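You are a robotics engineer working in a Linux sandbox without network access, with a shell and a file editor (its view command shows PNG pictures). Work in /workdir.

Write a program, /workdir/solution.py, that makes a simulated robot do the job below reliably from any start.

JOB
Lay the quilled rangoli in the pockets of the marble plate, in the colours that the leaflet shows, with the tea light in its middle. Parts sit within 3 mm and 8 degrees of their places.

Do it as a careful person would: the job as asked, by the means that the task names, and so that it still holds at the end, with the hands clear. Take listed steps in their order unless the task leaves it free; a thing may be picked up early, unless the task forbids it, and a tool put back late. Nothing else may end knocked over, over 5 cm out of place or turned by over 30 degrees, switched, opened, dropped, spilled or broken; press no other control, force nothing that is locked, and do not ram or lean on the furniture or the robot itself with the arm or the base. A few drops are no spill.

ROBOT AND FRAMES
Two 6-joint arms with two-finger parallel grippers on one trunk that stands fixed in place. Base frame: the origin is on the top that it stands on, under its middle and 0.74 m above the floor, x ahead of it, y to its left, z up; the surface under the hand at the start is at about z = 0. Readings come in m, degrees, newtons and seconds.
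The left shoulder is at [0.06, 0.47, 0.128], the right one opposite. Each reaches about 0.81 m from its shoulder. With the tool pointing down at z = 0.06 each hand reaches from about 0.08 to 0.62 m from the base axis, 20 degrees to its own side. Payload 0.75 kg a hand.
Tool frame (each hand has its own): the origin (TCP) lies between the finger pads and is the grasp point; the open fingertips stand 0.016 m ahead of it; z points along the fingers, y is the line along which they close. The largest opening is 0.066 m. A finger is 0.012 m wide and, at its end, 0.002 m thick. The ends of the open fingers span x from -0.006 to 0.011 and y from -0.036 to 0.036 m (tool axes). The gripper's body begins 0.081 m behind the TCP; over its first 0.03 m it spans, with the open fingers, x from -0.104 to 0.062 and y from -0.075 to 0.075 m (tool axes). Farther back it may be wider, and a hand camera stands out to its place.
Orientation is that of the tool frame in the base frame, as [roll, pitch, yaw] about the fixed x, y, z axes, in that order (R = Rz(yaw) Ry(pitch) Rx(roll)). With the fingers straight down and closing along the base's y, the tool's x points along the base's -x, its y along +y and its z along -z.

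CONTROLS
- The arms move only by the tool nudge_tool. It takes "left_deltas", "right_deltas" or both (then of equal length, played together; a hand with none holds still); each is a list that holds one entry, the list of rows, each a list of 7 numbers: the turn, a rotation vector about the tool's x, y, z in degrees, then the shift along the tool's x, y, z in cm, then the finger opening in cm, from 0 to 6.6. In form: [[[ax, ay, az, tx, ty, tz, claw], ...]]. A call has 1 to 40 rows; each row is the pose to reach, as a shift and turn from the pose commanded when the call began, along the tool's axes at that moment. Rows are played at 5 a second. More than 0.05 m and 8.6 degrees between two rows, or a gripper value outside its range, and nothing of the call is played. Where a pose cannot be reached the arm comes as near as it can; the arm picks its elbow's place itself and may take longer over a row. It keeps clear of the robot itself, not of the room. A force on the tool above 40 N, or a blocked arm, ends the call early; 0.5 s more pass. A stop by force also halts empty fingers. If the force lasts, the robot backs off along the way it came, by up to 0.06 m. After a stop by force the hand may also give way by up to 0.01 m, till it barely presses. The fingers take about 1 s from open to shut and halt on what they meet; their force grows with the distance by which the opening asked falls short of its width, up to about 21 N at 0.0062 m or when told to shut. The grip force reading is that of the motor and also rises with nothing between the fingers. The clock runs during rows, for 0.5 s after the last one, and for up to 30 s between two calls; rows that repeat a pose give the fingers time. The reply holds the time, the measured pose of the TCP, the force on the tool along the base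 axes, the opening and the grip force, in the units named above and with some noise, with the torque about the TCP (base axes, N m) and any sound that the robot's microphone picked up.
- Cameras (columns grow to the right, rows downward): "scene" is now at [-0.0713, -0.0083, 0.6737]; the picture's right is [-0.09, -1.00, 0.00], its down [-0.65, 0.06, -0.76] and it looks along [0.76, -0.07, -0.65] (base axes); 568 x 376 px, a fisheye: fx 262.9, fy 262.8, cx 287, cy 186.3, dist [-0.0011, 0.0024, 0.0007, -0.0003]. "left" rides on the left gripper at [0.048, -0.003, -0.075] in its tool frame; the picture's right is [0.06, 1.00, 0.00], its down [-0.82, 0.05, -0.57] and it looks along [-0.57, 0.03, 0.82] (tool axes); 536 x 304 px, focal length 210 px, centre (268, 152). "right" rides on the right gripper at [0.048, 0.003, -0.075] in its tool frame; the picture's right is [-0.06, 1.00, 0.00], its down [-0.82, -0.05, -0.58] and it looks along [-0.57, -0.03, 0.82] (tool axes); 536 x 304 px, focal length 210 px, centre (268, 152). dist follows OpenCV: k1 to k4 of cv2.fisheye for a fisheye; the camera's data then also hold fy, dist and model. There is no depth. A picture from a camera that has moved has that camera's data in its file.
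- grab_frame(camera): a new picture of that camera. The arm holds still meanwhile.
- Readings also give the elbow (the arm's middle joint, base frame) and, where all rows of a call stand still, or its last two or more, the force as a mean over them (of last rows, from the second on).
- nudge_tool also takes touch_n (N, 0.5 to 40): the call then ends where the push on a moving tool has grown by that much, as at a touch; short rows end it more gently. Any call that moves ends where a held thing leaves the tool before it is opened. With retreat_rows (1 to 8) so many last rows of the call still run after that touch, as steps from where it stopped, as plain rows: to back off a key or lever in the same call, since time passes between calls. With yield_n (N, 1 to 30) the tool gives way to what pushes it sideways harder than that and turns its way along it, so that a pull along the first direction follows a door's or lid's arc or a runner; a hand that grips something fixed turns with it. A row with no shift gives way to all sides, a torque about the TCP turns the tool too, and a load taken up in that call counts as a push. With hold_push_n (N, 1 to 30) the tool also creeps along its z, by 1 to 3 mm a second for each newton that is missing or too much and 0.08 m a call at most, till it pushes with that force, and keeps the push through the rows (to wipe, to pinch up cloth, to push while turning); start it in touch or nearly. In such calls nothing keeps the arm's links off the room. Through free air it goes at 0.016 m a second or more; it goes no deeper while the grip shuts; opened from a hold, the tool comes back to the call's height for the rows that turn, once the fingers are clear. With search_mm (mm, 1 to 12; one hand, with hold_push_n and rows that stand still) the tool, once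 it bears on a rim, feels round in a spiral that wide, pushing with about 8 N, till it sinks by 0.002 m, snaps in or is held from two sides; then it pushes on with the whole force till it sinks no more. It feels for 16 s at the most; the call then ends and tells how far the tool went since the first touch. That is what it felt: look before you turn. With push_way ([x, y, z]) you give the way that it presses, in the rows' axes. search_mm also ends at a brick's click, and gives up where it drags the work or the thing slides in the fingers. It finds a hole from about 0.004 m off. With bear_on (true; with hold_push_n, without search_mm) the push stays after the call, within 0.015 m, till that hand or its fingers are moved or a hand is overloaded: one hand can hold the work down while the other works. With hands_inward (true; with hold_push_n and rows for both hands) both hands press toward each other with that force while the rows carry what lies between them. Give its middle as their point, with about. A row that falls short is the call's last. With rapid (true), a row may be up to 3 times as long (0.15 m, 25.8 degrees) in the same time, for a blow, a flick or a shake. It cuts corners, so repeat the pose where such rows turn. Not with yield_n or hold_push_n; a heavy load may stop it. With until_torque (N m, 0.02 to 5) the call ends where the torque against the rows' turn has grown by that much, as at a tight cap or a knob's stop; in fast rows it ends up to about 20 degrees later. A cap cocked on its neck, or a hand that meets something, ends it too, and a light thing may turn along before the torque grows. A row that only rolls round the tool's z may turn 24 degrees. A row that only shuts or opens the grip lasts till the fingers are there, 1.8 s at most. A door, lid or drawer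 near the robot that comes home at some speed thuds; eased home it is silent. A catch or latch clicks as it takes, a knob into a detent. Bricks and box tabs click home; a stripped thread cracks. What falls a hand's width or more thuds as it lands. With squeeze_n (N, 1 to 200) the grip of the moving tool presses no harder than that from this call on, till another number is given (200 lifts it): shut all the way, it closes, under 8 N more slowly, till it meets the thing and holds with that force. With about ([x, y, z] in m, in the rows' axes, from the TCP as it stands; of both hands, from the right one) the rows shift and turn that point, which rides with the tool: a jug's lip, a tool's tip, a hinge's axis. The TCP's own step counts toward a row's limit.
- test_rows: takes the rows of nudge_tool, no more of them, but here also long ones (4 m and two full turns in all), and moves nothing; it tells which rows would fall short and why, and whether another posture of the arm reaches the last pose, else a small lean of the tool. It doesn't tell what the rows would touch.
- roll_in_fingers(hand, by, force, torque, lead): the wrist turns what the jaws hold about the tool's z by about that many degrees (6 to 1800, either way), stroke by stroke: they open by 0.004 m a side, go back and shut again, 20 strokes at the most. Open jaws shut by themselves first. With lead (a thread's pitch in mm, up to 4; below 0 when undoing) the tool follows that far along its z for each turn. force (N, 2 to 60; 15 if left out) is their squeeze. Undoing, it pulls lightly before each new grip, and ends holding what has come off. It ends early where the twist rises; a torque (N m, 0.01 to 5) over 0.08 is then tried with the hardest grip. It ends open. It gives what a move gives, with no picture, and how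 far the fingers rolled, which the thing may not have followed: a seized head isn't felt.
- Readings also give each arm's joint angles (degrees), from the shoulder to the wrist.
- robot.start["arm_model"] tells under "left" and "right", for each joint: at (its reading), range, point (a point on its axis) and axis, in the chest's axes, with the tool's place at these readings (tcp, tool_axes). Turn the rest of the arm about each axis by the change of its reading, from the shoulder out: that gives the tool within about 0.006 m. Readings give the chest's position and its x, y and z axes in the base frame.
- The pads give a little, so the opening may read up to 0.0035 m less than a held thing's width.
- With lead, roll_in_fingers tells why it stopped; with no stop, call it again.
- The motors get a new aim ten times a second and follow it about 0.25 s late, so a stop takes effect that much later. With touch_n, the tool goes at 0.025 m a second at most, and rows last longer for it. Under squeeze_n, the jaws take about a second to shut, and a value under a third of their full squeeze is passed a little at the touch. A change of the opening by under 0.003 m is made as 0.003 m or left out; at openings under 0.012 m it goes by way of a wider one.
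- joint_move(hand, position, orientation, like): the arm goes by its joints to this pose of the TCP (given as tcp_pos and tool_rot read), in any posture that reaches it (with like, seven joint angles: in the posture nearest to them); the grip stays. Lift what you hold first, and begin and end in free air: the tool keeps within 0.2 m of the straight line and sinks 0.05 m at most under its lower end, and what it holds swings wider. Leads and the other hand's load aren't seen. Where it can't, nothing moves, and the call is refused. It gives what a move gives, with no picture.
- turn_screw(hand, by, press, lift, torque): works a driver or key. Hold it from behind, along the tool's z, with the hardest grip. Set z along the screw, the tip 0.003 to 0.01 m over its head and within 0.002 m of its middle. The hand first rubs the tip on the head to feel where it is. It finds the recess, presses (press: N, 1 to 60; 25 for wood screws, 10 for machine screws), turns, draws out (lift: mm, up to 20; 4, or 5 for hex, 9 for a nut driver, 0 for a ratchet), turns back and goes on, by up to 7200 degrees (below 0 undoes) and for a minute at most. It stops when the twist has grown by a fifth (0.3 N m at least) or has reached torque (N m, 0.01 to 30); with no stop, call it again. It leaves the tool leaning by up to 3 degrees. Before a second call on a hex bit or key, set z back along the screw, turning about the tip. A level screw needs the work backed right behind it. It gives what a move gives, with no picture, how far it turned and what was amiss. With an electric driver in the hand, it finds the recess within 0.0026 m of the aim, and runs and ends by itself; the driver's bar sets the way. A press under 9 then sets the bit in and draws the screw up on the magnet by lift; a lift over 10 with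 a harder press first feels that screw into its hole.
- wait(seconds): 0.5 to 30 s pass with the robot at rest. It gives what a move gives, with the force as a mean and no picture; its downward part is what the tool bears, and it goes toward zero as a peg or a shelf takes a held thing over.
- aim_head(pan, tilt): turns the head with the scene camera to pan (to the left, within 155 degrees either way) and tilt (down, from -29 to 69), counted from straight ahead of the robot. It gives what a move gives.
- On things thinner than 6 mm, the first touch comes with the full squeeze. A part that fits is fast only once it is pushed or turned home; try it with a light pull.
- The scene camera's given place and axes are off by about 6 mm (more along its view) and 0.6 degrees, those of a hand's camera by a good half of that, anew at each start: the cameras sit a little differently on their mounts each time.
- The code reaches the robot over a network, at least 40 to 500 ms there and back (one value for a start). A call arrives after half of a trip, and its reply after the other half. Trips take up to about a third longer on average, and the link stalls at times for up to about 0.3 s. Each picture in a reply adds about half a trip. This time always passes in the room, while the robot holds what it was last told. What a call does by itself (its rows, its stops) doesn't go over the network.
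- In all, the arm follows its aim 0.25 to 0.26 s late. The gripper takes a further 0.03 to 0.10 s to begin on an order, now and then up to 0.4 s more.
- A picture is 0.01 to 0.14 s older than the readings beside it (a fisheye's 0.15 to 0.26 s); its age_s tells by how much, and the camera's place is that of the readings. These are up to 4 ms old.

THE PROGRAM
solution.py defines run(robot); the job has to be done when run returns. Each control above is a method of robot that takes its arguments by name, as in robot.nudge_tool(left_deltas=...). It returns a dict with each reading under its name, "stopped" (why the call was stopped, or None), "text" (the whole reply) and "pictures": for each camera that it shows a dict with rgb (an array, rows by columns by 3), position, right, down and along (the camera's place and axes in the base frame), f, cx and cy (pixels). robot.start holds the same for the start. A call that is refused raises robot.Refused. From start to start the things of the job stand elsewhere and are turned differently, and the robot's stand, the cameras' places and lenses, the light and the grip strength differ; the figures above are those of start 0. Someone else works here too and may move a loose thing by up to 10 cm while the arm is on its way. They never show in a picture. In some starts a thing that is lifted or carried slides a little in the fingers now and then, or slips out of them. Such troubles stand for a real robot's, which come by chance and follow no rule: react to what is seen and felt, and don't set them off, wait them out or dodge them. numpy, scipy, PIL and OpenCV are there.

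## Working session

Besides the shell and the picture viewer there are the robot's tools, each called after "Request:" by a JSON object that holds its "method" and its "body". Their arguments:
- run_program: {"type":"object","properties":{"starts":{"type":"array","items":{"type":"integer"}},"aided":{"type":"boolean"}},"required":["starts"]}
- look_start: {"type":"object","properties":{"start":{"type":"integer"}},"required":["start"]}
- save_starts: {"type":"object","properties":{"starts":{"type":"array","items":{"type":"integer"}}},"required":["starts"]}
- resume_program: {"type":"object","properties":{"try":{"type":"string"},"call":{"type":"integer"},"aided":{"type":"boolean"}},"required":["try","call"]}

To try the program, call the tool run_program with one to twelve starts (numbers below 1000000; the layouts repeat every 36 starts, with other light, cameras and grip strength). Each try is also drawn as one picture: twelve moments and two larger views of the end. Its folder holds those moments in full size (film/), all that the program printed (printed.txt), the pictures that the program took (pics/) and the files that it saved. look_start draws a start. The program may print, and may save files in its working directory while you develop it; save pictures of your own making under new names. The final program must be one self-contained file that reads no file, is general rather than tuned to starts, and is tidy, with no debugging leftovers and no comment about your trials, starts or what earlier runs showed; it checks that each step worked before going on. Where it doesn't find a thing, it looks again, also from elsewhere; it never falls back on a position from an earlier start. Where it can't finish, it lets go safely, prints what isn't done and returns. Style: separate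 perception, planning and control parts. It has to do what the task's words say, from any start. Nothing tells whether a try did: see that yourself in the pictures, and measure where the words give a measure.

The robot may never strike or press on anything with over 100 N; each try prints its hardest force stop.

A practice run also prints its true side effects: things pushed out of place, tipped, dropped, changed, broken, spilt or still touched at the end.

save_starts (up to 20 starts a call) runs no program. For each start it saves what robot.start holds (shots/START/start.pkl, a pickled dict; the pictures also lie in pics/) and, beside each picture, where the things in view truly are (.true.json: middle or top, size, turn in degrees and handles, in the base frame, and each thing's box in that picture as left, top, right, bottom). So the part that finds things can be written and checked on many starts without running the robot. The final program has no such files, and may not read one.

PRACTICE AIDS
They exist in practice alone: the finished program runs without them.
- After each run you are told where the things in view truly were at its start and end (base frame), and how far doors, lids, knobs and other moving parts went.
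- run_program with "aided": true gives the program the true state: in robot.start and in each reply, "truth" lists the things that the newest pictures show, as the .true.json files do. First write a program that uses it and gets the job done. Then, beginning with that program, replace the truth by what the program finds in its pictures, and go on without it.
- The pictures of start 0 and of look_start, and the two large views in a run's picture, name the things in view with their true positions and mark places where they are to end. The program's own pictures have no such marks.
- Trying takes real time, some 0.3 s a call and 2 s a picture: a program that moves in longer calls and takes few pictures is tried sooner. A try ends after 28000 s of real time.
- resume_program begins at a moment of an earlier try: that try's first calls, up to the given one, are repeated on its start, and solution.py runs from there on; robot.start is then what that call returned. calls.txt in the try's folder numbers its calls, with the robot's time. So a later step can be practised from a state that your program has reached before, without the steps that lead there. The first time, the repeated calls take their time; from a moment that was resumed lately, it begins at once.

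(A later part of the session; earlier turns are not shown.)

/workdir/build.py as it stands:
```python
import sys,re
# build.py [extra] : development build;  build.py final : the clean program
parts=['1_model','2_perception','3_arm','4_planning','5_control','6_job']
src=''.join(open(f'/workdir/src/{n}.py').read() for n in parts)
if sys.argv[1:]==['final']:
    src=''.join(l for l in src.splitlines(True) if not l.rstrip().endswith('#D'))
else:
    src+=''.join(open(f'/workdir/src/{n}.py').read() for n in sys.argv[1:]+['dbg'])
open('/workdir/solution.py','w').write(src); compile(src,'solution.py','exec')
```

```bash
cd /workdir && sed -n 331,730p src/6_job.py; cat src/dbg.py
```

```text
        bench.forget(part)
        arm.claw = OPEN
        for height, go in ((CARRY, bench.travel), (18 * MM, Arm.line)):
            tool = grip_on(part.pose, shape, move.pick_turn, move.lean)
            go(arm, self.planner.within_reach(arm.hand, raised(tool, height)), STILL)
            part, covariance = bench.inspect(arm, part, covariance)
            if part is None:
                bench.note(planned._replace(astray=True))
                bench.rise(arm)
                return None
            turned = wrap(yaw_of(part.pose) - yaw_of(planned.pose))
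            cramped = planned.crowd is None and room_beside(part, move.pick_turn) < FINGER_ROOM + 2 * MM
            log('room', room_beside(part, move.pick_turn) * 1000)  #D
            if cramped or abs(turned) > 20 * DEG or apart(part.pose, planned.pose) > 15 * MM:
                bench.note(part)
                bench.rise(arm)
                return None
        return part

    def pinch(self, arm, tool, widths, gap):
        """Lower the fingers and shut them; tells whether they hold a thing between these widths."""
        arm.claw = min(max(widths) + 2 * gap, OPEN)
        arm.settle(raised(tool, 12 * MM), gap / 4, 3 * MM, 3)
        if arm.settle(tool, 1.2 * MM, 0.7 * MM):
            arm.set_claw(0)
        log('grip', arm.opening * 1000, twist(inv(tool) @ arm.pose) * U)  #D
        return arm.holding and min(widths) - 3.5 * MM < arm.opening < max(widths) + 1.5 * MM

    def grip(self, arm, part, move, gap, height=0.0):
        """Take hold of a part, with this gap beside it for the open fingers; tells whether it did."""
        shape, turn = KINDS[part.kind].shape, move.pick_turn
        middle, width = span(shape, turn)
        tool = raised(grip_on(part.pose, shape, turn, move.lean), height)
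        if self.pinch(arm, tool, (span(shape, 0)[1], width + shape.height * slant(part, turn)), gap):
            held = inv(arm.pose) @ part.pose
            held[1, 3] -= apply(held, middle + [0, 0, shape.grip])[1]        # the fingers centre it
            self.load = Load(part, held, move)
        return self.load is not None

    def descend(self, arm, tool):
        """Bring the hand down to a little above a pose."""
        self.bench.travel(arm, self.planner.within_reach(arm.hand, raised(tool, CARRY)))
        arm.line(self.planner.within_reach(arm.hand, raised(tool, 25 * MM)))

    def let_go(self, arm):
        if arm.claw == 0:
            arm.set_claw(arm.opening + 13 * MM)
        self.load = None
        arm.line(raised(arm.pose, 16 * MM))

    def draw_clear(self, arm, part, move):
        """Pinch a part above the tray's rim and shift it to where the fingers have room."""
        shape, move = KINDS[part.kind].shape, move._replace(lean=0)
        height = max(TRAY_RIM + MM - apply(grip_on(part.pose, shape, move.pick_turn, 0), TIPS)[2], 0)
        for gap in np.array([6, 6, 3, 2.5]) * MM:
            if self.grip(arm, part, move, gap, height):
                shift, start = way_out(part), arm.pose
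                arm.settle(raised(start, 4 * MM), 3 * MM, 1.5 * MM, 2)
                arm.line(raised(shift @ start, 4 * MM))
                arm.line(raised(shift @ start, MM), STILL)
                part = part._replace(pose=shift @ part.pose)
                self.let_go(arm)
                break
            height += 0.8 * MM * np.sign(arm.opening - span(shape, move.pick_turn)[1])
            self.let_go(arm)
        self.bench.note(part._replace(crowd=None))

    def lift(self, arm):
        """Raise the hand; tells whether it brings a part along."""
        self.bench.rise(arm)
        if self.load and not arm.holding:
            raise Interrupted("the part has left the fingers")
        return self.load is not None

    def pick(self, arm, part, move):
        """Grip a part that lies flat and lift it; tells whether it is in the hand."""
        part = self.close_in(arm, part, move)
        if part is None:
            return False
        room = room_beside(part, move.pick_turn)
        if room < FINGER_ROOM:
            self.draw_clear(arm, part, move)
        elif not self.grip(arm, part, move, np.clip(room - 5.5 * MM, 3 * MM, 7 * MM)):
            self.let_go(arm)
            self.bench.note(part._replace(astray=True))
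        return self.lift(arm)

    def seize(self, arm, part, move):
        """Grip a part that lies askew or on the plate, by its very top where it is crowded."""
        bench, shape = self.bench, KINDS[part.kind].shape
        tool, room = grip_on(part.pose, shape, move.pick_turn, move.lean), room_beside(part, move.pick_turn)
        lowest = max(TRAY_RIM + MM - apply(tool, TIPS)[2], 0)
        tries = [(np.clip(room - 5.5 * MM, 3 * MM, 7 * MM), lowest), (6 * MM, max(4.5 * MM, lowest + 2 * MM))]
        self.descend(arm, tool)
        for gap, height in tries[::-1] if room < FINGER_ROOM else tries:
            if self.grip(arm, part, move, gap, height):
                break
            self.let_go(arm)
        else:
            beside = np.array([0, span(shape, move.pick_turn)[1] / 2 + 5 * MM, 0])
            bench.snags = np.vstack([bench.snags, apply(tool, [PADS + beside, PADS - beside])])
            bench.note(part)
        return self.lift(arm)

    def tip_over(self, part):
        """Take a part that stands on its side to a bare spot, and let it fall on its underside."""
        bench, shape = self.bench, KINDS[part.kind].shape
        arm = bench.arm_for(part.pose[:2, 3])
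        pinch, slanted = self.planner.tipping(arm.hand, part, bench.plate, bench.bare_spots())
        if slanted is None:
            return bench.dismiss(part)
        self.descend(arm, pinch)
        if not self.pinch(arm, pinch, [shape.height], 8 * MM):
            self.let_go(arm)
            bench.note(part)
            return bench.rise(arm)
        slanted = raised(slanted, 2 * MM - apply(slanted @ inv(arm.pose) @ part.pose, corners(shape))[:, 2].min())
        bench.rise(arm, CARRY + 20 * MM)
        self.descend(arm, raised(slanted, 20 * MM))
        arm.line(raised(slanted, 8 * MM), STILL)
        arm.line(slanted, STILL, touching=True)
        arm.set_claw(arm.opening + 6 * MM)
        arm.line(arm.pose @ frame((0, 0, -35 * MM)))
        bench.note(Part(part.kind, level(*apply(slanted, TIPS)[:2]), 1.0, astray=True))
        bench.rise(arm, CARRY + 20 * MM)

    def put_down(self, arm, goal, turn):
        """Set the part in the hand down on open ground."""
        part, held, move = self.load
        shape = KINDS[part.kind].shape
        tool = grip_on(goal, shape, turn, move.lean)
        tool = raised(tool, goal[2, 3] - apply(tool @ held, corners(shape))[:, 2].min())
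        self.bench.travel(arm, self.planner.within_reach(arm.hand, raised(tool, CARRY)))
        arm.settle(raised(tool, 6 * MM), 2 * MM, 2 * MM, 2)
        arm.line(raised(tool, -MM), STILL, touching=True)
        self.let_go(arm)
        self.bench.note(Part(part.kind, goal, part.score))
        self.bench.rise(arm)

    def put_back(self, arm):
        self.bench.rise(arm)
        self.put_down(arm, self.load.part.pose, self.load.move.pick_turn)

    def see_load(self, arm, view):
        """Find how the part sits in the fingers; tells whether it is still level."""
        part, held, _ = self.load
        shape, expected = KINDS[part.kind].shape, arm.pose @ held
        if not arm.holding:
            raise Interrupted("the part has left the fingers")
        found = None if shape is LIGHT else locate(view, part, expected, ANY_TILT)
        found = expected if found is None else found        # white on white does not show
        slide = top_shift(shape, expected, found)
        upright = tilt_of(slide) < 9 * DEG
        if upright:
            sunk = slide[2, 3] if abs(slide[2, 3]) > 2.5 * MM else 0
            found = expected @ level(*slide[:2, 3], sunk, yaw_of(slide))
            closer = part.face and locate(view, part, found, SAME_TILT)
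            found = found if closer is None else closer
        log('held', twist(inv(expected) @ found) * U, 'y', (inv(arm.pose) @ found)[1, 3] * 1000, 'w', arm.opening * 1000)  #D
        self.load = self.load._replace(held=inv(arm.pose) @ found)
        view.hide_part(part.kind, found)
        return upright

    def see_seat(self, view, pocket):
        """Where a view shows a pocket's floor; the tea light's is found from the holder."""
        hidden = view.hidden.copy()
        plate = self.bench.see_plate(view)
        view.hidden = hidden
        if plate is None or pocket.edge:
            return None if plate is None else plate @ pocket.seat
        seat = plate @ POCKETS[0].seat
        fit = fit_part(view, "holder", seat, spread(0.6 * MM, 0.1 * MM, 0.1 * DEG, 0.1 * DEG),
                       sunk=POCKET_DEPTH)
        log('holder', fit.count, fit.share, fit.swell, twist(inv(seat) @ fit.pose) * U)  #D
        return fit.pose @ inv(POCKETS[0].seat) @ pocket.seat

    def insert(self, arm, seat, depth):
        """Lower the part into its pocket, circling on the edge if need be; gives its height."""
        tool = seat @ inv(self.load.held)

        def offset():
            return twist(inv(seat) @ arm.pose @ self.load.held)

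        arm.line(raised(tool, depth + 7 * MM), STILL)
        log('  down', offset() * U)  #D
        for height in (3.5 * MM, 2 * MM, 1.5 * MM):
            arm.line(raised(tool, min(offset()[2], depth + height)), STILL)
            log('  trim', offset() * U)  #D
            if norm(offset()[:2]) < 0.4 * MM and offset()[2] < depth + 3 * MM:
                break
        middle = np.zeros(2)
        for radius in np.array([0, 0.5, 1, 1.4, 1.8, 2.4]) * MM:
            sunk = max(min(offset()[2], depth) - 5.5 * MM, -0.5 * MM) - min(radius, MM)
            angles = np.linspace(0, 2 * np.pi, 12, endpoint=False) if radius else []
            ring = [level(*(middle + radius * np.array([np.cos(a), np.sin(a)])), sunk,
                          1.5 * DEG * np.sin(2 * a)) for a in angles] + [level(*middle, sunk)]
            arm.trace([seat @ step @ inv(self.load.held) for step in ring], STILL, touching=True)
            log('  circle' if radius else '  press', offset() * U, middle * 1000)  #D
            if offset()[2] < 1.2 * MM + min(radius, MM):
                break
            middle = np.clip(middle - 0.7 * offset()[:2], -4 * MM, 4 * MM)
        return offset()[2]

    def look_at_laid(self, arm, pocket):
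        """Draw back from the part just laid and look at it aslant; gives the view and the seat."""
        bench = self.bench
        back = level(*(35 * MM * arm.pose[:2, 0]), 12 * MM)
        arm.line(self.planner.within_reach(arm.hand, back @ arm.pose), STILL)
        view = arm.look()
        bench.filled.append(pocket)
        seat = self.see_seat(view, pocket)
        bench.filled.remove(pocket)
        return view, seat

    def release(self, arm, pocket):
        """Let go; the part counts as laid only if it is then seen to sit level in its pocket."""
        bench, (part, held, move) = self.bench, self.load
        shape, released = KINDS[part.kind].shape, arm.pose @ held
        self.let_go(arm)
        arm.claw = OPEN
        if shape is LIGHT:
            bench.rise(arm, 65 * MM)
        above = raised(arm.pose, 4 * MM)
        view, seat = self.look_at_laid(arm, pocket)
        if seat is None:
            bench.rise(arm)
            bench.find_plate_again()
            return bench.search_near(part.kind, bench.plate @ pocket.seat)
        expected = turned_like(seat, released, shape)
        found = locate(view, part, expected, ANY_TILT)
        if found is None:
            arm.line(self.planner.within_reach(arm.hand, above), STILL)
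            found = locate(arm.look(), part, expected, ANY_TILT)
        if found is None:
            log('CHECK unseen')  #D
            bench.note(Part(part.kind, released, 1.0, astray=True))
        elif sits_in(pocket, seat, found):
            bench.filled.append(pocket)
        else:
            log('REJECTED')  #D
            dip = (inv(seat) @ found)[:2, 2]
            self.aims[pocket] = self.aims[pocket] @ level(*(0.4 * MM * dip / norm(dip)))
            self.take_out(arm, part, move, found)
        bench.rise(arm)

    def take_out(self, arm, part, move, pose):
        """Lift out a part that has caught on its pocket's edge, and put it back where it lay."""
        tool = grip_on(pose, KINDS[part.kind].shape, move.pick_turn, move.lean)
        arm.line(self.planner.within_reach(arm.hand, raised(tool, 28 * MM)))
        caught = Part(part.kind, pose, 1.0, astray=True)
        if self.grip(arm, caught, move, 6 * MM):
            self.load = self.load._replace(part=part)
            self.put_back(arm)
        else:
            self.let_go(arm)
            self.bench.note(caught)

    def place(self, arm, pocket):
        """Lay the part in the hand in its pocket, or else put it back."""
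        bench, move, shape = self.bench, self.load.move, KINDS[pocket.kind].shape
        tool = grip_on(bench.plate @ pocket.seat, shape, move.place_turn, move.lean)
        hover = raised(tool, pocket.depth + 17 * MM)
        bench.travel(arm, self.planner.within_reach(arm.hand, raised(hover, 30 * MM)))
        for good_enough in (2.5 * MM, 3.5 * MM):
            arm.line(hover, STILL)
            view = arm.look()
            if not self.see_load(arm, view):
                break
            seat = self.see_seat(view, pocket)
            if seat is None:
                self.put_back(arm)
                return bench.find_plate_again()
            seat = turned_like(seat @ self.aims[pocket], arm.pose @ self.load.held, shape)
            if self.insert(arm, seat, pocket.depth) < good_enough:
                return self.release(arm, pocket)
        log('PUTBACK')  #D
        self.put_back(arm)

    def relay(self, part, pocket):
        """Take a part to a bare spot from which a hand can take it on to its pocket."""
        bench = self.bench
        stopover, move = self.planner.relay(part, pocket, bench.plate, bench.bare_spots())
        log('RELAY', move.hand, move.cost, move.pick_turn / DEG, move.lean / DEG)  #D
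        if move.hand is None:
            return bench.dismiss(part)
        arm = bench.arms[move.hand]
        if (self.seize if part.astray else self.pick)(arm, part, move):
            self.put_down(arm, stopover, move.place_turn)

    def retrieve(self, stray, pocket):
        """Find out how a part lies that has gone astray, and get it to lie flat in the open."""
        bench = self.bench
        part = bench.study(stray)
        if part is None:
            bench.dismiss(stray, LIKELY)
            if stray.score > LIKELY:
                bench.search_near(stray.kind, stray.pose)
        elif tilt_of(part.pose) > ON_ITS_SIDE:
            self.tip_over(part)
        elif tilt_of(part.pose) > ASKEW or part.pose[2, 3] > TRAY_FLOOR + 3 * MM:
            self.relay(part, pocket)
        else:
            bench.note(Part(part.kind, level(*part.pose[:3, 3], yaw_of(part.pose)), part.score))

    def transfer(self, parts, pockets):
        """Take one of the parts to one of the pockets, or else a step nearer to it."""
        bench = self.bench
        part, pocket, move = self.planner.assign(parts, pockets, bench.plate)
        log('==', part.kind, part.pose[:3, 3] * 1000, 'pocket', POCKETS.index(pocket), move.hand, move.cost, move.lean / DEG, 'astray' * part.astray)  #D
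        if part.astray:
            self.retrieve(part, pocket)
        elif move.hand is None or (room_beside(part, move.pick_turn) < FINGER_ROOM
                                   and apart(part.pose, bench.plate) < PLATE_RADIUS + 30 * MM):
            self.relay(part, pocket)
        elif self.pick(bench.arms[move.hand], part, move):
            self.place(bench.arms[move.hand], pocket)

    def get_clear(self, stop=None):
        """After an interrupted move: lift the hand away and set down what it still holds."""
        bench, arm = self.bench, self.bench.busy
        if isinstance(stop, FellShort):
            self.planner.widen_ball()
        for _ in range(3):
            try:
                if self.load and not arm.holding:
                    self.load = None
                if not self.load and arm.claw == 0:
                    arm.set_claw(arm.opening + 15 * MM)
                bench.rise(arm, CARRY + 15 * MM)
                arm.anchor()
                if self.load:
                    self.put_back(arm)
                return
            except FellShort:
                self.planner.widen_ball()
            except Interrupted:
                continue
        raise Failure("the arm keeps being stopped")

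    def persist(self, action, *arguments):
        """Do something, and anew after getting clear whenever one of its moves is stopped."""
        for _ in range(4):
            try:
                return action(*arguments)
            except Interrupted as stop:
                log('INTERRUPTED', stop, self.bench.busy.opening * 1000, self.bench.busy.pose[:3, 3] * 1000)  #D
                reason = stop
                self.get_clear(stop)
        raise Failure(f"a move keeps being stopped ({reason})")

    def do_step(self, step):
        bench, kind = self.bench, step[0].kind
        bench.snags = bench.snags[:0]
        for _ in range(12 + 4 * len(step)):
            pockets = [pocket for pocket in step if pocket not in bench.filled]
            parts = pockets and self.persist(bench.candidates, kind, len(pockets))
            if not parts:
                return
            try:
                self.transfer(parts, pockets)
            except Interrupted as stop:
                log('INTERRUPTED', stop, self.bench.busy.opening * 1000, self.bench.busy.pose[:3, 3] * 1000)  #D
                where, known = bench.busy.pose, len(bench.loose)
                self.get_clear(stop)
                if len(bench.loose) == known:
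                    self.persist(bench.search_near, kind, where)

    def do(self):
        bench = self.bench
        self.persist(bench.prepare)
        self.persist(bench.survey, NEAR_SPOTS)
        for _ in range(3):
            for step in STEPS:
                if step[0].edge or POCKETS[0] in bench.filled:
                    self.do_step(step)
            self.persist(bench.review)
            if not bench.missing():
                return
            bench.loose, bench.mistaken = [], []

    def finish(self):
        """Leave the hands empty and out of the way."""
        if self.bench.busy:
            self.get_clear()
            self.persist(self.bench.park)


def run(robot):
    job = Job(robot)
    for stage in (job.do, job.finish):
        try:
            stage()
        except (Failure, robot.Refused) as trouble:
            print("Cannot go on:", trouble)
    missing = job.bench.missing()
    print("Not laid: " + ", ".join(missing) if missing else "The rangoli is laid.")


import resource, pickle, time, traceback
class _Views(list):
    keep = False
    def append(s, v): list.append(s, v if s.keep else None)
VIEWS = _Views()
U = np.r_[[1000] * 3, [1 / DEG] * 3]
np.set_printoptions(precision=2, suppress=True, linewidth=220)
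LINES = []
CALLS = []


def log(*a):
    LINES.append(f'[{len(CALLS)}|v{len(VIEWS)-1}] ' + ' '.join(f'{x:.2f}' if isinstance(x, float) else str(x) for x in a))
    if not VIEWS.keep: open('trace.txt', 'a').write(LINES[-1] + '\n')


class Rec:
    def __init__(s, robot):
        s.r = robot; s.start = robot.start; s.Refused = robot.Refused

    def __getattr__(s, n):
        def f(**k):
            try:
                r = getattr(s.r, n)(**k)
            except s.Refused as e:
                CALLS.append((n, k, str(e))); log('REFUSED', n, e); raise
            CALLS.append((n, k, r))
            if r.get('stopped'): log('STOPPED', r['stopped'])
            return r
        return f


_run = run


def run(robot):
    t0 = time.process_time()
    VIEWS.keep = type(robot).__name__ == 'Fake'
    try:
        _run(Rec(robot))
    except Exception:
        LINES.append(traceback.format_exc()); print(LINES[-1])
    finally:
        if type(robot).__name__ != 'Fake':
            pickle.dump((robot.start, CALLS), open('log.pkl', 'wb'))
            open('trace.txt', 'w').write('\n'.join(LINES) + '\n')
            print('cpu', round(time.process_time() - t0), 'calls', len(CALLS), 'views', len(VIEWS), 'MB', resource.getrusage(0).ru_maxrss // 1024)
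```

```bash
cd /workdir && python3 build.py && ls runs | tail -5
```

```text
019_start33
020_start6
020_start8
021_start8
021_start9
```

Request:
{"method": "run_program", "body": {"starts": [69,52,39,47]}}

```text
start 69: the program ran to its end; ended at 1073 s after 536 calls; force stops 0; side effects: none; picture: runs/022_start69/film.png
truly, at the start (base frame, m): marble rangoli plate middle [0.283, 0.061, 0.007], turned -91.0 degrees; large quilled petal middle [0.276, 0.403, 0.012], turned -173.0 degrees; large quilled leaf middle [0.178, 0.518, 0.008], turned 82.0 degrees; large quilled coil middle [0.328, 0.363, 0.012], turned 91.0 degrees; large quilled petal middle [0.224, 0.259, 0.012], turned -93.0 degrees; large quilled leaf middle [0.396, 0.335, 0.012], turned -93.0 degrees; large quilled coil middle [0.327, 0.507, 0.008], turned 150.0 degrees; large quilled petal middle [0.224, 0.335, 0.012], turned -76.0 degrees; large quilled leaf middle [0.396, 0.411, 0.012], turned 83.0 degrees; large quilled coil middle [0.284, 0.284, 0.012], turned -9.0 degrees; large quilled petal middle [0.287, -0.157, 0.012], turned 98.0 degrees; large quilled leaf middle [0.225, -0.23, 0.012], turned -84.0 degrees; large quilled coil middle [0.277, -0.309, 0.012], turned -94.0 degrees; large quilled petal middle [0.23, -0.154, 0.012], turned 91.0 degrees; large quilled leaf middle [0.282, -0.233, 0.012], turned -92.0 degrees; large quilled coil middle [0.22, -0.305, 0.012], turned -100.0 degrees
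truly, at the end (base frame, m): marble rangoli plate middle [0.284, 0.061, 0.007], turned -91.0 degrees; large quilled petal middle [0.255, 0.113, 0.017], turned 119.0 degrees; large quilled leaf middle [0.363, 0.104, 0.017], turned 29.0 degrees; large quilled coil middle [0.384, 0.059, 0.017], turned 94.0 degrees; large quilled petal middle [0.313, 0.111, 0.017], turned 59.0 degrees; large quilled leaf middle [0.206, 0.107, 0.017], turned -31.0 degrees; large quilled coil middle [0.335, 0.147, 0.017], turned 53.0 degrees; large quilled petal middle [0.343, 0.06, 0.017], turned -1.0 degrees; large quilled leaf middle [0.286, 0.152, 0.017], turned 89.0 degrees; large quilled coil middle [0.235, 0.15, 0.017], turned -41.0 degrees; large quilled petal middle [0.225, 0.062, 0.017], turned 179.0 degrees; large quilled leaf middle [0.361, 0.015, 0.017], turned 149.0 degrees; large quilled coil middle [0.332, -0.028, 0.017], turned -31.0 degrees; large quilled petal middle [0.254, 0.011, 0.017], turned -121.0 degrees; large quilled leaf middle [0.204, 0.017, 0.017], turned -152.0 degrees; large quilled coil middle [0.231, -0.026, 0.017], turned -102.0 degrees
The rangoli is laid.
cpu 135 calls 536 views 112 MB 225

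start 52: the program ran to its end; ended at 1378 s after 775 calls; force stops 0; side effects: none; picture: runs/022_start52/film.png
truly, at the start (base frame, m): marble rangoli plate middle [0.336, 0.111, 0.007], turned -89.0 degrees; large quilled petal middle [0.222, 0.558, 0.008], turned 121.0 degrees; large quilled leaf middle [0.271, 0.427, 0.012], turned -101.0 degrees; large quilled coil middle [0.321, 0.311, 0.012], turned -34.0 degrees; large quilled petal middle [0.274, 0.309, 0.012], turned -93.0 degrees; large quilled leaf middle [0.446, 0.385, 0.012], turned -93.0 degrees; large quilled coil middle [0.327, 0.359, 0.012], turned -24.0 degrees; large quilled petal middle [0.33, 0.476, 0.012], turned 125.0 degrees; large quilled leaf middle [0.446, 0.461, 0.012], turned 83.0 degrees; large quilled coil middle [0.349, 0.404, 0.012], turned 149.0 degrees; large quilled petal middle [0.316, -0.127, 0.012], turned 113.0 degrees; large quilled leaf middle [0.276, -0.213, 0.012], turned -68.0 degrees; large quilled coil middle [0.347, -0.275, 0.012], turned -78.0 degrees; large quilled petal middle [0.26, -0.139, 0.012], turned 107.0 degrees; large quilled leaf middle [0.332, -0.201, 0.012], turned -76.0 degrees; large quilled coil middle [0.292, -0.287, 0.012], turned -84.0 degrees
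truly, at the end (base frame, m): marble rangoli plate middle [0.336, 0.112, 0.007], turned -89.0 degrees; large quilled petal middle [0.305, 0.162, 0.017], turned 121.0 degrees; large quilled leaf middle [0.335, 0.202, 0.017], turned -89.0 degrees; large quilled coil middle [0.436, 0.113, 0.017], turned -28.0 degrees; large quilled petal middle [0.364, 0.162, 0.017], turned 61.0 degrees; large quilled leaf middle [0.413, 0.157, 0.017], turned 32.0 degrees; large quilled coil middle [0.385, 0.2, 0.017], turned -89.0 degrees; large quilled petal middle [0.394, 0.112, 0.017], turned 1.0 degrees; large quilled leaf middle [0.257, 0.156, 0.017], turned -30.0 degrees; large quilled coil middle [0.284, 0.199, 0.017], turned 89.0 degrees; large quilled petal middle [0.277, 0.111, 0.017], turned -179.0 degrees; large quilled leaf middle [0.337, 0.022, 0.017], turned -89.0 degrees; large quilled coil middle [0.387, 0.025, 0.017], turned -13.0 degrees; large quilled petal middle [0.307, 0.061, 0.017], turned -119.0 degrees; large quilled leaf middle [0.414, 0.068, 0.017], turned -28.0 degrees; large quilled coil middle [0.286, 0.024, 0.017], turned -53.0 degrees
The rangoli is laid.
cpu 162 calls 775 views 141 MB 258

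start 39: the program ran to its end; ended at 1250 s after 636 calls; force stops 0; side effects: none; picture: runs/022_start39/film.png
truly, at the start (base frame, m): marble rangoli plate middle [0.357, 0.051, 0.007], turned -94.0 degrees; large quilled petal middle [0.359, 0.344, 0.012], turned 38.0 degrees; large quilled leaf middle [0.256, 0.366, 0.012], turned -100.0 degrees; large quilled coil middle [0.389, 0.259, 0.012], turned 84.0 degrees; large quilled petal middle [0.274, 0.259, 0.012], turned -93.0 degrees; large quilled leaf middle [0.446, 0.335, 0.012], turned -93.0 degrees; large quilled coil middle [0.286, 0.485, 0.008], turned -58.0 degrees; large quilled petal middle [0.389, 0.492, 0.008], turned -98.0 degrees; large quilled leaf middle [0.446, 0.411, 0.012], turned 83.0 degrees; large quilled coil middle [0.216, 0.437, 0.008], turned 5.0 degrees; large quilled petal middle [0.331, -0.169, 0.012], turned 101.0 degrees; large quilled leaf middle [0.274, -0.245, 0.012], turned -80.0 degrees; large quilled coil middle [0.331, -0.321, 0.012], turned -90.0 degrees; large quilled petal middle [0.274, -0.169, 0.012], turned 95.0 degrees; large quilled leaf middle [0.331, -0.245, 0.012], turned -88.0 degrees; large quilled coil middle [0.274, -0.321, 0.012], turned -96.0 degrees
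truly, at the end (base frame, m): marble rangoli plate middle [0.357, 0.051, 0.007], turned -94.0 degrees; large quilled petal middle [0.416, 0.047, 0.017], turned -3.0 degrees; large quilled leaf middle [0.364, 0.14, 0.017], turned -94.0 degrees; large quilled coil middle [0.313, 0.141, 0.017], turned 50.0 degrees; large quilled petal middle [0.389, 0.099, 0.017], turned 56.0 degrees; large quilled leaf middle [0.438, 0.09, 0.017], turned -153.0 degrees; large quilled coil middle [0.256, 0.057, 0.017], turned -178.0 degrees; large quilled petal middle [0.331, 0.103, 0.017], turned 116.0 degrees; large quilled leaf middle [0.282, 0.101, 0.017], turned -34.0 degrees; large quilled coil middle [0.458, 0.043, 0.017], turned -178.0 degrees; large quilled petal middle [0.298, 0.055, 0.017], turned 176.0 degrees; large quilled leaf middle [0.351, -0.04, 0.017], turned -95.0 degrees; large quilled coil middle [0.401, -0.04, 0.017], turned -29.0 degrees; large quilled petal middle [0.325, 0.002, 0.017], turned -124.0 degrees; large quilled leaf middle [0.275, 0.011, 0.017], turned -153.0 degrees; large quilled coil middle [0.301, -0.033, 0.017], turned -70.0 degrees
The rangoli is laid.
cpu 150 calls 636 views 128 MB 240

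start 47: the program ran to its end; ended at 1030 s after 554 calls; force stops 0; side effects: none; picture: runs/022_start47/film.png
truly, at the start (base frame, m): marble rangoli plate middle [0.237, -0.005, 0.007], turned -96.0 degrees; large quilled petal middle [0.289, 0.381, 0.012], turned -67.0 degrees; large quilled leaf middle [0.219, 0.475, 0.008], turned 150.0 degrees; large quilled coil middle [0.303, 0.207, 0.012], turned 67.0 degrees; large quilled petal middle [0.224, 0.209, 0.012], turned -93.0 degrees; large quilled leaf middle [0.396, 0.285, 0.012], turned -93.0 degrees; large quilled coil middle [0.306, 0.447, 0.008], turned 80.0 degrees; large quilled petal middle [0.284, 0.286, 0.012], turned -115.0 degrees; large quilled leaf middle [0.396, 0.361, 0.012], turned 83.0 degrees; large quilled coil middle [0.338, 0.263, 0.012], turned 15.0 degrees; large quilled petal middle [0.281, -0.219, 0.012], turned 101.0 degrees; large quilled leaf middle [0.224, -0.295, 0.012], turned -80.0 degrees; large quilled coil middle [0.281, -0.371, 0.012], turned -90.0 degrees; large quilled petal middle [0.224, -0.219, 0.012], turned 95.0 degrees; large quilled leaf middle [0.281, -0.295, 0.012], turned -88.0 degrees; large quilled coil middle [0.224, -0.371, 0.012], turned -96.0 degrees
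truly, at the end (base frame, m): marble rangoli plate middle [0.237, -0.005, 0.007], turned -96.0 degrees; large quilled petal middle [0.203, -0.052, 0.017], turned -126.0 degrees; large quilled leaf middle [0.164, 0.047, 0.017], turned 145.0 degrees; large quilled coil middle [0.195, 0.087, 0.017], turned 60.0 degrees; large quilled petal middle [0.272, 0.043, 0.017], turned 54.0 degrees; large quilled leaf middle [0.246, 0.085, 0.017], turned -95.0 degrees; large quilled coil middle [0.296, 0.077, 0.017], turned -21.0 degrees; large quilled petal middle [0.213, 0.049, 0.017], turned 115.0 degrees; large quilled leaf middle [0.319, 0.032, 0.017], turned -156.0 degrees; large quilled coil middle [0.338, -0.014, 0.017], turned 14.0 degrees; large quilled petal middle [0.179, 0.002, 0.017], turned 174.0 degrees; large quilled leaf middle [0.311, -0.057, 0.017], turned -35.0 degrees; large quilled coil middle [0.279, -0.096, 0.017], turned -29.0 degrees; large quilled petal middle [0.295, -0.011, 0.017], turned -6.0 degrees; large quilled leaf middle [0.228, -0.094, 0.017], turned -95.0 degrees; large quilled coil middle [0.179, -0.086, 0.017], turned -57.0 degrees
The rangoli is laid.
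cpu 123 calls 554 views 113 MB 225
```

```bash
cd /workdir && cat summ2.py && python3 summ.py 022 | cut -c1-200 | head -150
```

```text
import sys,re,subprocess
t=subprocess.run(['python3','summ.py',sys.argv[1]],capture_output=True,text=True).stdout
t=re.sub(r'INTERRUPTED dropped on purpose[^]]*\]','',t)
t=re.sub(r'STOPPED stopped in row \d+ \(\w+ hand\): the force on the tool passed its limit at (\d+) N.{0,200}?(?= look| \||$)',r'F\1N',t)
t=re.sub(r'( look)+',lambda m:f' lk{len(m.group(0))//5}',t)
t=re.sub(r'-?\d+\.\d*(?=[^\[\]]*\])',lambda m:str(round(float(m.group(0)))),t)
t=re.sub(r' ov0\.\d+','',t); t=re.sub(r'\[ +','[',t); t=re.sub(r' +\]',']',t)
t=re.sub(r'STUDY [a-z ]+? (?=[\di])','S',t); t=re.sub(r'RELAY (\w)\w+ [\d.]+ (-?\d+)\.00 (-?\d+)\.00',r'R\1\2,\3',t)
t=re.sub(r'\] (\d+)\.\d+ (-?\d+)\.\d+',r']t\1y\2',t); t=t.replace('TRUE ','T').replace('mid ','m')
E=t.split(' | '); a,b=(int(x) for x in sys.argv[2:4])
out=[];last=None;rep=0
for e in E:
    m=re.match(r'v(\d+) (\S+)',e)
    if m and not a<=int(m.group(1))<=b: continue
    key=m and (m.group(2)[:3],'*' in e)
    rep=rep+1 if key==last and key and key[1] else 0; last=key
    if rep<3: out.append(e)
    elif rep==3: out.append('...')
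print(' | '.join(out))
## runs/022_start39
 ov0.84 calib 0.60 ov0.84 | v25 hol>0r c2 L-15 g55 p2o2o2 t0.4 | v29 pin>2l c0 g25 p0 t0.4 | v33 pin>1l c1 L-8 g26 p4o-0 t0.1 | v37 pin>3r c1 g25 p0 face0.5120005 t0.5 | v41 ora>4l c1 insp(-0.25,0.00)
## runs/022_start47
 ov0.90 calib 0.45 ov0.90 | v25 hol>0r c0 room-1 | v26 hol>0r c1 room9 g55 p2o1 t0.5 | v30 pin>2l c0 g25 p3o0 t0.4 | v34 pin>3l c1 g25 p0 t0.7 | v38 pin>1r c0 g25 p-1 t0.2 | v42 ora>4l c1 g25 p-0 t1.1
## runs/022_start52
 ov0.83 calib 0.92 ov0.83 | v25 hol>0r c6 L-21 g55 p3o2o2o1 t0.3 | v29 pin>1l c1 g26 p-0 t1.1 | v33 pin>2l c3 L8 g26 p1 t0.8 | v37 pin>3r c2 L-8 g26 p-0 t0.6 | v41 ora>4l c1 g26 p-0 t1.8 | v45 ora>5l 
## runs/022_start69
 ov0.87 calib 0.78 ov0.87 | v25 hol>0r c1 L-8 room11 g55 top0.68 p5o1 t0.6 | v29 pin>2l c0 g25 p-0 t0.6 | v33 pin>1l c0 g25 p4o0 t0.5 | v37 pin>3r c2 g25 p0 t0.3 | v41 ora>4l c1 g25 p-0 t0.9 | v45 ora
```

View /workdir/runs/022_start52/film.png

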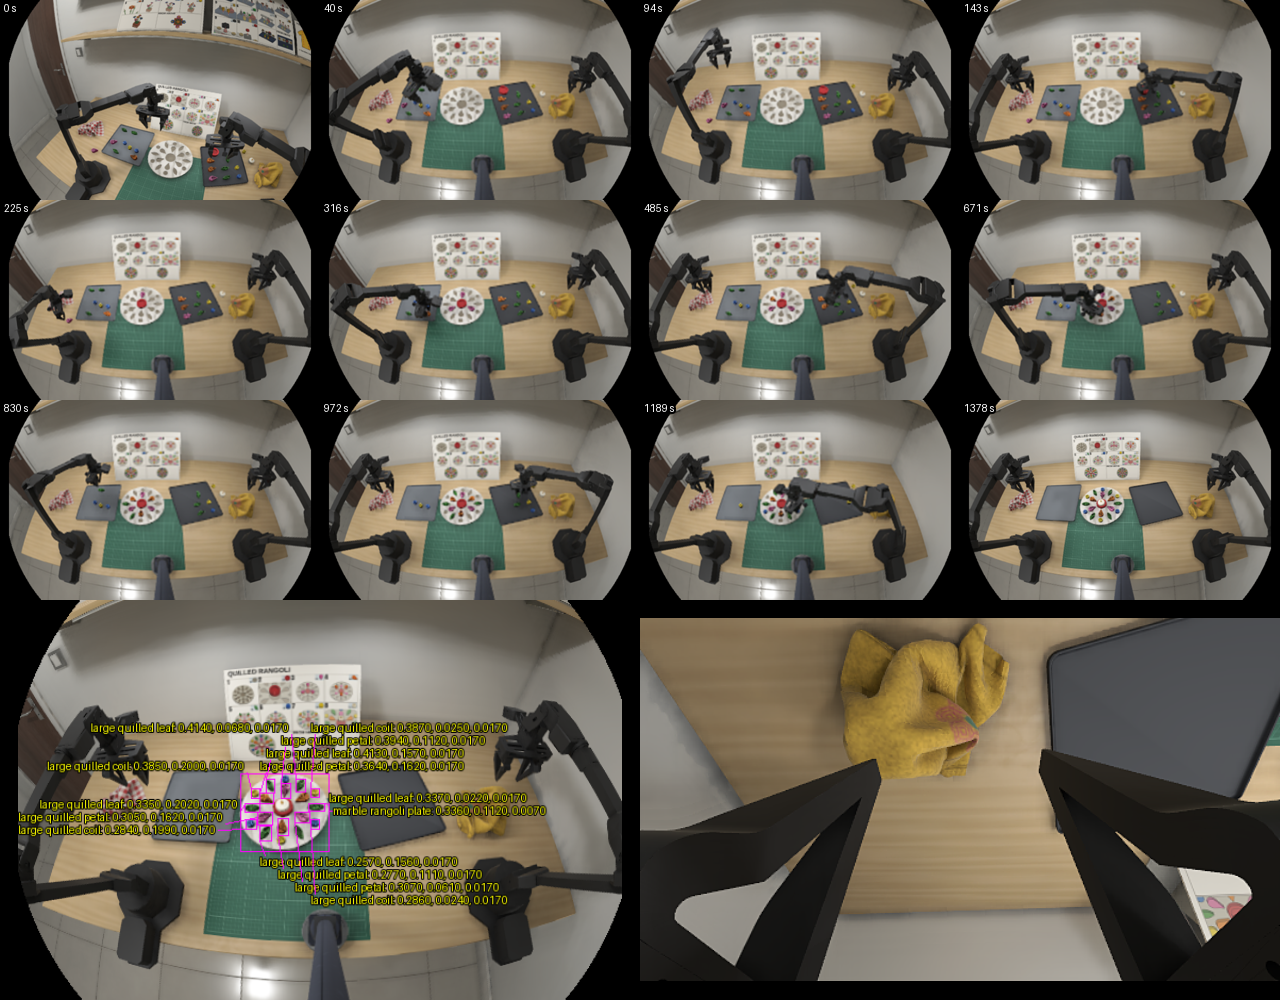

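```bash
cd /workdir && python3 summ.py 022 | fold -w 4000; ls runs/022_start52 runs/022_start52/film
```

```text
## runs/022_start39
 ov0.84 calib 0.60 ov0.84 | v25 hol>0r c2 L-15 g55 p2o2o2 t0.4 | v29 pin>2l c0 g25 p0 t0.4 | v33 pin>1l c1 L-8 g26 p4o-0 t0.1 | v37 pin>3r c1 g25 p0 face0.5120005 t0.5 | v41 ora>4l c1 insp(-0.25,0.00) | v42 ora>4l c1* STUDY orange petal inf look | v46 ora>4l c1* STUDY orange petal 0.27 [326.47 334.67 2.95] 2.14 -91.04 | v49 ora>4l c1 g25 p1 t1.2 | v53 ora>6r c2 L8 g25 p5o1 t2.0 | v57 ora>5r c3 L8 g25 p0 t1.4 | v61 gre>8l c0 g18 p4o2o2 t8.0 REJECTED g18 | v65 gre>8l c0 room10 | v66 gre>9l c0 g18 p0 t1.1 | v70 gre>7l c1 g18 p2o3o3o3o2o2 t1.1 | v74 gre>8l c2 room10 room10 g18 p0 t0.5 | v78 gre>11r c0 g18 p5o5o1 t2.5 | v82 gre>10r c0 g18 p1 t1.0 | v86 gre>12N cinf ov0.88 RELAY right 2.76 0.00 0.00 g18 | v89 gre>12l c3 L-15 g18 p1o1 t1.0 | v93 blu>14l c0 g22 p1 t1.0 | v97 blu>13l c3 L8 g22 p2o1 t1.6 | v101 blu>15r c0 g22 face0.49939004 face0.49910423 p1 face0.42423734 t1.5 | v105 yel>17l c0 room7 | v106 yel>17l c0 g22 p1o1 t0.4 | v110 yel>18r c1 g22 p2o2o1 face0.54766256 t3.0 | v114 yel>16N cinf ov0.90 RELAY right 0.29 330.00 0.00 g22 | v117 yel>16l c0 g22 p0 t0.5 | v121 tea>19r c2 L-15 g37 p1o2 t0.4 REVIEW min 0.5 nan 3 argmin 8
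## runs/022_start47
 ov0.90 calib 0.45 ov0.90 | v25 hol>0r c0 room-1 | v26 hol>0r c1 room9 g55 p2o1 t0.5 | v30 pin>2l c0 g25 p3o0 t0.4 | v34 pin>3l c1 g25 p0 t0.7 | v38 pin>1r c0 g25 p-1 t0.2 | v42 ora>4l c1 g25 p-0 t1.1 | v46 ora>6r c1 g25 p4o1 t0.1 | v50 ora>5r c1 g25 p0 t0.1 | v54 gre>8l c0 g18 p-1 t0.5 | v58 gre>7l c1 g18 p0 t0.4 | v62 gre>9l c2 L15 g18 p2o2o2 t0.5 | v66 gre>11r c0 g18 p-0 t1.1 | v70 gre>10r c0 room5 | v71 gre>12r c0 g18 p4o4o-0 t0.8 | v75 gre>10r c8 room6 room5 g18 | v77 gre>10r c1 g18 p1 t0.4 | v81 blu>14l c0 g22 p0 t0.7 | v85 blu>13l c1 L-8 g22 p5o1 t1.4 | v89 blu>15r c0 g22 p3o1 t0.4 | v93 yel>16l c0 g22 p4o-0 t0.8 | v97 yel>18r c0 g22 p3o1 t0.7 | v101 yel>17r c1 L8 g22 held(-0.6,-0.3,-0.1,-0,0,5) p3o3o3o3o3o3 p2o1 t0.4 | v106 tea>19r c0 g37 p2o1 t2.6 REVIEW min 0.8 nan 0 argmin 8
## runs/022_start52
 ov0.83 calib 0.92 ov0.83 | v25 hol>0r c6 L-21 g55 p3o2o2o1 t0.3 | v29 pin>1l c1 g26 p-0 t1.1 | v33 pin>2l c3 L8 g26 p1 t0.8 | v37 pin>3r c2 L-8 g26 p-0 t0.6 | v41 ora>4l c1 g26 p-0 t1.8 | v45 ora>5l c7 L-21 g26 p1o1 face0.47591814 t1.1 REJECTED g25 | v49 ora>5l c7 L-21 g25 p1 t5.6 REJECTED g25 | v53 ora>5l c7 L-21 g41 | v55 ora>6r c7 L15* STUDY orange petal 0.24 [ 313.3 -127.43 2.51] 1.48 111.46 | v58 ora>5l c8 L-21 g41 | v60 ora>6r c7 L15* STUDY orange petal 0.19 [ 313.4 -127.49 2.52] 0.71 111.49 | v63 ora>5l c8 L-21 g25 p1 face0.5048626 t0.4 | v67 ora>6r c7 L15 g25 p1 t0.5 | v71 gre>9l c0 g18 p2o1 t1.7 | v75 gre>8l c0 g18 p1o0 t5.9 REJECTED g18 | v79 gre>8l c0 g18 p-0 t0.5 | v83 gre>7l c1 g18 p3o0 t5.1 REJECTED g18 | v87 gre>7l c1 g18 p2o0 t5.6 REJECTED g18 | v91 gre>7l c1 g18 p-0 t1.0 | v95 gre>11r c1 L-8 g18 p-0 t0.4 | v99 gre>10r c1 L-8 g18 p2o2o2o1 t1.1 | v103 gre>12N cinf ov0.87 RELAY right 0.65 0.00 0.00 g18 | v106 gre>12l c0 g18 p4o2o1 t2.2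 | v110 blu>14l c0 g22 p-1 face0.40442505 t2.2 | v114 blu>13l c1 L-8 g22 p0 face0.4659511 t2.5 | v118 blu>15r c0 g22 p1o1 t0.2 | v122 yel>18r c3 L-15 g22 p1 t0.1 | v126 yel>17r c4 L-15 g22 held(1.8,0.7,0.1,0,-0,3) p1o-0 t0.4 | v130 yel>16l c0 g22 p1 face0.5460099 t1.4 | v134 tea>19r c6 L-21 g37 p4o1 t0.8 REVIEW min 0.7 nan 0 argmin 16
## runs/022_start69
 ov0.87 calib 0.78 ov0.87 | v25 hol>0r c1 L-8 room11 g55 top0.68 p5o1 t0.6 | v29 pin>2l c0 g25 p-0 t0.6 | v33 pin>1l c0 g25 p4o0 t0.5 | v37 pin>3r c2 g25 p0 t0.3 | v41 ora>4l c1 g25 p-0 t0.9 | v45 ora>6r c1 g25 p0 t0.3 | v49 ora>5r c1 g25 p1 t0.3 | v53 gre>9l c0 g18 p2o1 t1.3 | v57 gre>8l c0 g18 p-0 t0.3 | v61 gre>11r c0 g18 held(0.4,-0.4,-2.7,-0,-0,1) p-1 t0.6 | v65 gre>10r c0 g18 p2o1 t0.2 | v69 gre>12r c3 g18 p-0 t0.6 | v73 gre>7N cinf ov0.90 RELAY left 8.96 -45.00 15.00 g19 | v76 gre>7l c0 | v77 gre>7l c0 g18 p1o1 t0.9 | v81 blu>14l c0 g22 p0 t0.3 | v85 blu>13l c1 L-8 g22 p-0 t1.0 | v89 blu>15r c0 g22 p-0 t0.6 | v93 yel>16l c0 g22 p4o-1 t0.8 | v97 yel>18r c0 g22 p-0 t0.7 | v101 yel>17r c1 g22 p3o-1 t0.7 | v105 tea>19r c1 L-8 g37 p1 t0.8 REVIEW min 0.7 nan 4 argmin 16
runs/022_start52:
calls.txt
film
film.png
log.pkl
pics
printed.txt
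solution.py
trace.txt

runs/022_start52/film:
00_0s.png
01_40s.png
02_94s.png
03_143s.png
04_225s.png
05_316s.png
06_485s.png
07_671s.png
08_830s.png
09_972s.png
10_1189s.png
11_1378s.png
```

```bash
cd /workdir && awk '/\|v4[5-9]\]|\|v5[0-9]\]|\|v6[0-7]\]/' runs/022_start52/trace.txt | cut -c1-170
```

```text
[177|v45] plate 190 1.00 -0.08 [ 0.01  0.2  -0.06  0.19 -0.15 -0.06]
[177|v45]   face 0.6856594 [ 0.31 -1.03 -0.92 -1.79 -0.27 -0.71]
[177|v45] CHECK orange petal [ 0.24 -0.56 -0.93 -1.79 -0.27 -0.71] tilt 1.81
[178|v45] == orange petal [ 309.73 -123.99    2.  ] pocket 5 left 6.90 -21.00 
[180|v46] inspect orange petal 0.85 93 0.97 1.07 [ 310.53 -122.71    4.04   -0.07    0.06  112.15]
[180|v46] room 25.26
[182|v47] inspect orange petal 0.85 89 0.93 1.03 [ 310.83 -122.59    3.6    -0.2     0.16  112.3 ]
[182|v47] room 24.32
[183|v47]     settle [ 0.81  0.69 -1.68]
[184|v47]     settle [-0.5  -0.11 -0.43]
[185|v47] grip 25.60 [ 0.67  0.38  2.7   0.11 -0.23  0.1 ]
[189|v48]   face 0.83076715 [-1.81 -0.16 -0.86 -0.08  0.59  0.02]
[189|v48]   face 0.8172981 [ 1.01  0.04 -0.08  0.   -0.02  0.04]
[189|v48] held [-0.65 -0.1  -0.08  0.   -0.02  0.07] y 0.11 w 25.60
[189|v48] plate 204 1.00 -0.09 [ 0.16  0.64 -0.44  0.22 -0.17  0.08]
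[190|v48]   down [ 0.21 -0.19 12.73 -0.11 -0.05 -0.41]
[191|v48]   trim [-0.25 -0.59  8.33 -0.06  0.16 -0.09]
[192|v48]   trim [ 0.49 -1.3   5.16 -0.43 -0.12 -0.03]
[193|v48]   trim [ 0.62 -0.3   4.5  -0.15 -0.11 -0.13]
[194|v48]   press [ 0.14  0.57  1.42  0.02  0.1  -0.06] [0. 0.]
[195|v48]   circle [ 0.08  0.56  1.48  0.57  0.22 -0.26] [-0.1 -0.4]
[199|v49] plate 280 1.00 -0.10 [ 0.12  0.32 -0.75  0.19 -0.16 -0.01]
[199|v49]   face 0.47591814 [ 2.07  0.73  2.23 -0.52 -1.01 -0.45]
[199|v49] CHECK orange petal [ 1.81  0.87  2.22 -0.52 -1.01 -0.45] tilt 1.13
[199|v49] REJECTED
[201|v49]     settle [ 0.96 -1.54  1.77]
[202|v49]     settle [ 0.15 -0.21 -0.62]
[203|v49]     settle [ 0.12 -0.97 -0.87]
[204|v49]     settle [ 0.15  1.13 -1.08]
[205|v49]     settle [-0.46  0.56 -0.44]
[206|v49] grip 25.30 [ 0.3  -0.03 -1.03 -0.12  0.03 -0.35]
[209|v49]     settle [ 1.51 -0.62  1.45]
[213|v49] == orange petal [ 310.83 -122.59    3.6 ] pocket 5 left 6.67 -21.00 
[215|v50] inspect orange petal 0.85 89 0.93 1.05 [ 313.   -124.11    4.05   -0.05    0.04  112.21]
[215|v50] room 23.38
[217|v51] inspect orange petal 0.86 92 0.96 1.04 [ 313.12 -123.94    3.84   -0.19    0.13  112.37]
[217|v51] room 23.18
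[218|v51]     settle [-0.9   1.55 -5.29]
[219|v51]     settle [-1.02  0.19  0.19]
[220|v51]     settle [ 1.14 -2.33  2.38]
[221|v51]     settle [-0.17 -0.29  0.14]
[222|v51] grip 25.30 [-0.58 -0.13 -0.46  0.26  0.06  0.19]
[226|v52]   face 0.7859731 [-0.81 -0.2  -0.75  0.4   0.41 -0.05]
[226|v52]   face 0.776243 [ 0.84  0.04 -0.06  0.02 -0.05 -0.07]
[226|v52] held [ 0.14 -0.26 -0.06  0.02 -0.05 -0.12] y 0.29 w 25.30
[226|v52] plate 200 1.00 -0.09 [-0.12 -0.16 -0.51  0.21 -0.1  -0.01]
[227|v52]   down [-0.05  0.56 11.13 -0.25  0.23  0.03]
[228|v52]   trim [ 0.43  0.06  8.02 -0.05  0.06 -0.21]
[229|v52]   trim [ 0.52 -0.25  7.72 -0.05  0.07 -0.21]
[230|v52]   trim [-0.53 -0.42  6.38  0.12 -0.13  0.13]
[231|v52]   press [ 0.25 -0.18  0.87  0.28 -0.3   0.4 ] [0. 0.]
[235|v53] plate 290 1.00 -0.10 [-0.02  0.06 -0.63  0.21 -0.14  0.06]
[235|v53]   face 0.5700472 [1.1  0.71 3.49 3.27 4.55 0.69]
[235|v53] CHECK orange petal [ 2.3  -0.14  3.42  3.27  4.55  0.69] tilt 5.61
[235|v53] REJECTED
[237|v53]     settle [ 1.17 -1.89  0.41]
[238|v53]     settle [ 1.05 -1.6   0.91]
[239|v53]     settle [-0.61 -0.31  0.38]
[240|v53]     settle [0.13 0.61 2.44]
[241|v53]     settle [-0.2   1.43 -2.16]
[242|v53]     settle [ 0.34  0.54 -1.56]
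[243|v53]     settle [ 0.45  0.16 -0.56]
[244|v53] grip 25.30 [-1.12 -0.26 -0.56  0.05 -0.13 -0.04]
[247|v53]     settle [ 0.66 -2.08  1.64]
[248|v53]     settle [0.76 0.66 0.66]
[252|v53] == orange petal [ 313.12 -123.94    3.84] pocket 5 left 6.97 -21.00 
[254|v54] inspect orange petal 0.88 89 0.93 1.14 [ 315.08 -127.02    4.05   -0.06    0.06  111.65]
[254|v54] room 22.61
[256|v55] inspect orange petal 0.86 90 0.94 1.05 [ 315.16 -126.91    3.55   -0.2     0.19  111.59]
[256|v55] room 22.14
[257|v55]     settle [-0.93  0.1  -3.02]
[258|v55]     settle [-0.25 -0.13  0.45]
[259|v55]     settle [-0.13  0.25  0.85]
[260|v55]     settle [-0.27  1.   -2.46]
[261|v55]     settle [ 0.86 -1.96  6.47]
[261|v55] grip 41.00 [-4.32  0.08 -5.27 -0.06 -0.37 -0.15]
[263|v55] == orange petal [ 315.16 -126.91    3.55] pocket 6 right 6.64 15.00 astray
[270|v58] STUDY orange petal 0.24 [ 313.3  -127.43    2.51] 1.48 111.46
[270|v58] == orange petal [ 313.3  -127.43    2.51] pocket 5 left 7.53 -21.00 
[273|v59] inspect orange petal 0.84 87 0.91 1.06 [ 315.19 -126.87    4.05   -0.03    0.05  111.66]
[273|v59] room 22.44
[275|v60] inspect orange petal 0.86 94 0.98 1.05 [ 315.52 -126.63    3.85   -0.16    0.18  111.81]
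[275|v60] room 22.03
[276|v60]     settle [-0.39  1.29 -3.7 ]
[277|v60]     settle [-0.03 -1.32  2.82]
[278|v60]     settle [-0.33 -0.31  2.83]
[279|v60]     settle [-0.65  0.43 -3.  ]
[280|v60]     settle [-1.49  0.8  -1.97]
[281|v60]     settle [ 0.11 -1.49  3.55]
[281|v60] grip 41.00 [-2.6  -0.45 -2.81 -0.05 -0.58  0.17]
[283|v60] == orange petal [ 315.52 -126.63    3.85] pocket 6 right 6.64 15.00 astray
[290|v63] STUDY orange petal 0.19 [ 313.4  -127.49    2.52] 0.71 111.49
[290|v63] == orange petal [ 313.4  -127.49    2.52] pocket 5 left 7.55 -21.00 
[293|v64] inspect orange petal 0.85 91 0.95 1.11 [ 315.14 -126.62    4.05   -0.04    0.05  111.68]
[293|v64] room 22.40
[295|v65] inspect orange petal 0.86 91 0.95 0.91 [ 315.09 -126.51    3.76   -0.11    0.12  111.57]
[295|v65] room 22.14
[296|v65]     settle [ 0.66  0.43 -3.14]
[297|v65]     settle [0.75 0.51 1.05]
[298|v65]     settle [ 1.37 -1.55  3.36]
[299|v65]     settle [-0.31  0.26 -1.11]
[300|v65]     settle [-0.63  0.04  0.01]
[301|v65] grip 25.30 [-1.33 -0.72 -2.1  -0.1  -0.28  0.05]
[305|v66]   face 0.8508176 [-1.12 -0.26 -0.97  0.01  0.68  0.18]
[305|v66]   face 0.8378536 [ 1.06  0.04 -0.06 -0.   -0.03  0.02]
[305|v66] held [ 0.12 -0.23 -0.06 -0.   -0.03  0.2 ] y 0.20 w 25.30
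[305|v66] plate 202 1.00 -0.09 [-0.07 -0.11 -0.75  0.2  -0.11  0.02]
[306|v66]   down [ 1.17 -0.39 11.37 -0.14 -0.36 -0.15]
[307|v66]   trim [-1.55 -0.66  8.95 -0.35  0.24  0.17]
[308|v66]   trim [-0.84  1.21  7.76  0.21  0.16 -0.13]
[309|v66]   trim [-0.22 -0.2   5.57 -0.07 -0.03 -0.01]
[310|v66]   press [ 0.2  -0.11  0.74  0.02 -0.1  -0.1 ] [0. 0.]
[314|v67] plate 290 1.00 -0.11 [-0.1  -0.08 -0.55  0.2  -0.16 -0.08]
[314|v67]   face 0.5048626 [ 1.63  0.01  1.93 -0.23 -0.28  0.05]
[314|v67] CHECK orange petal [ 1.55  0.07  1.93 -0.23 -0.28  0.05] tilt 0.36
[315|v67] == orange petal [ 363.01 -113.33    2.  ] pocket 6 right 6.56 15.00 
```

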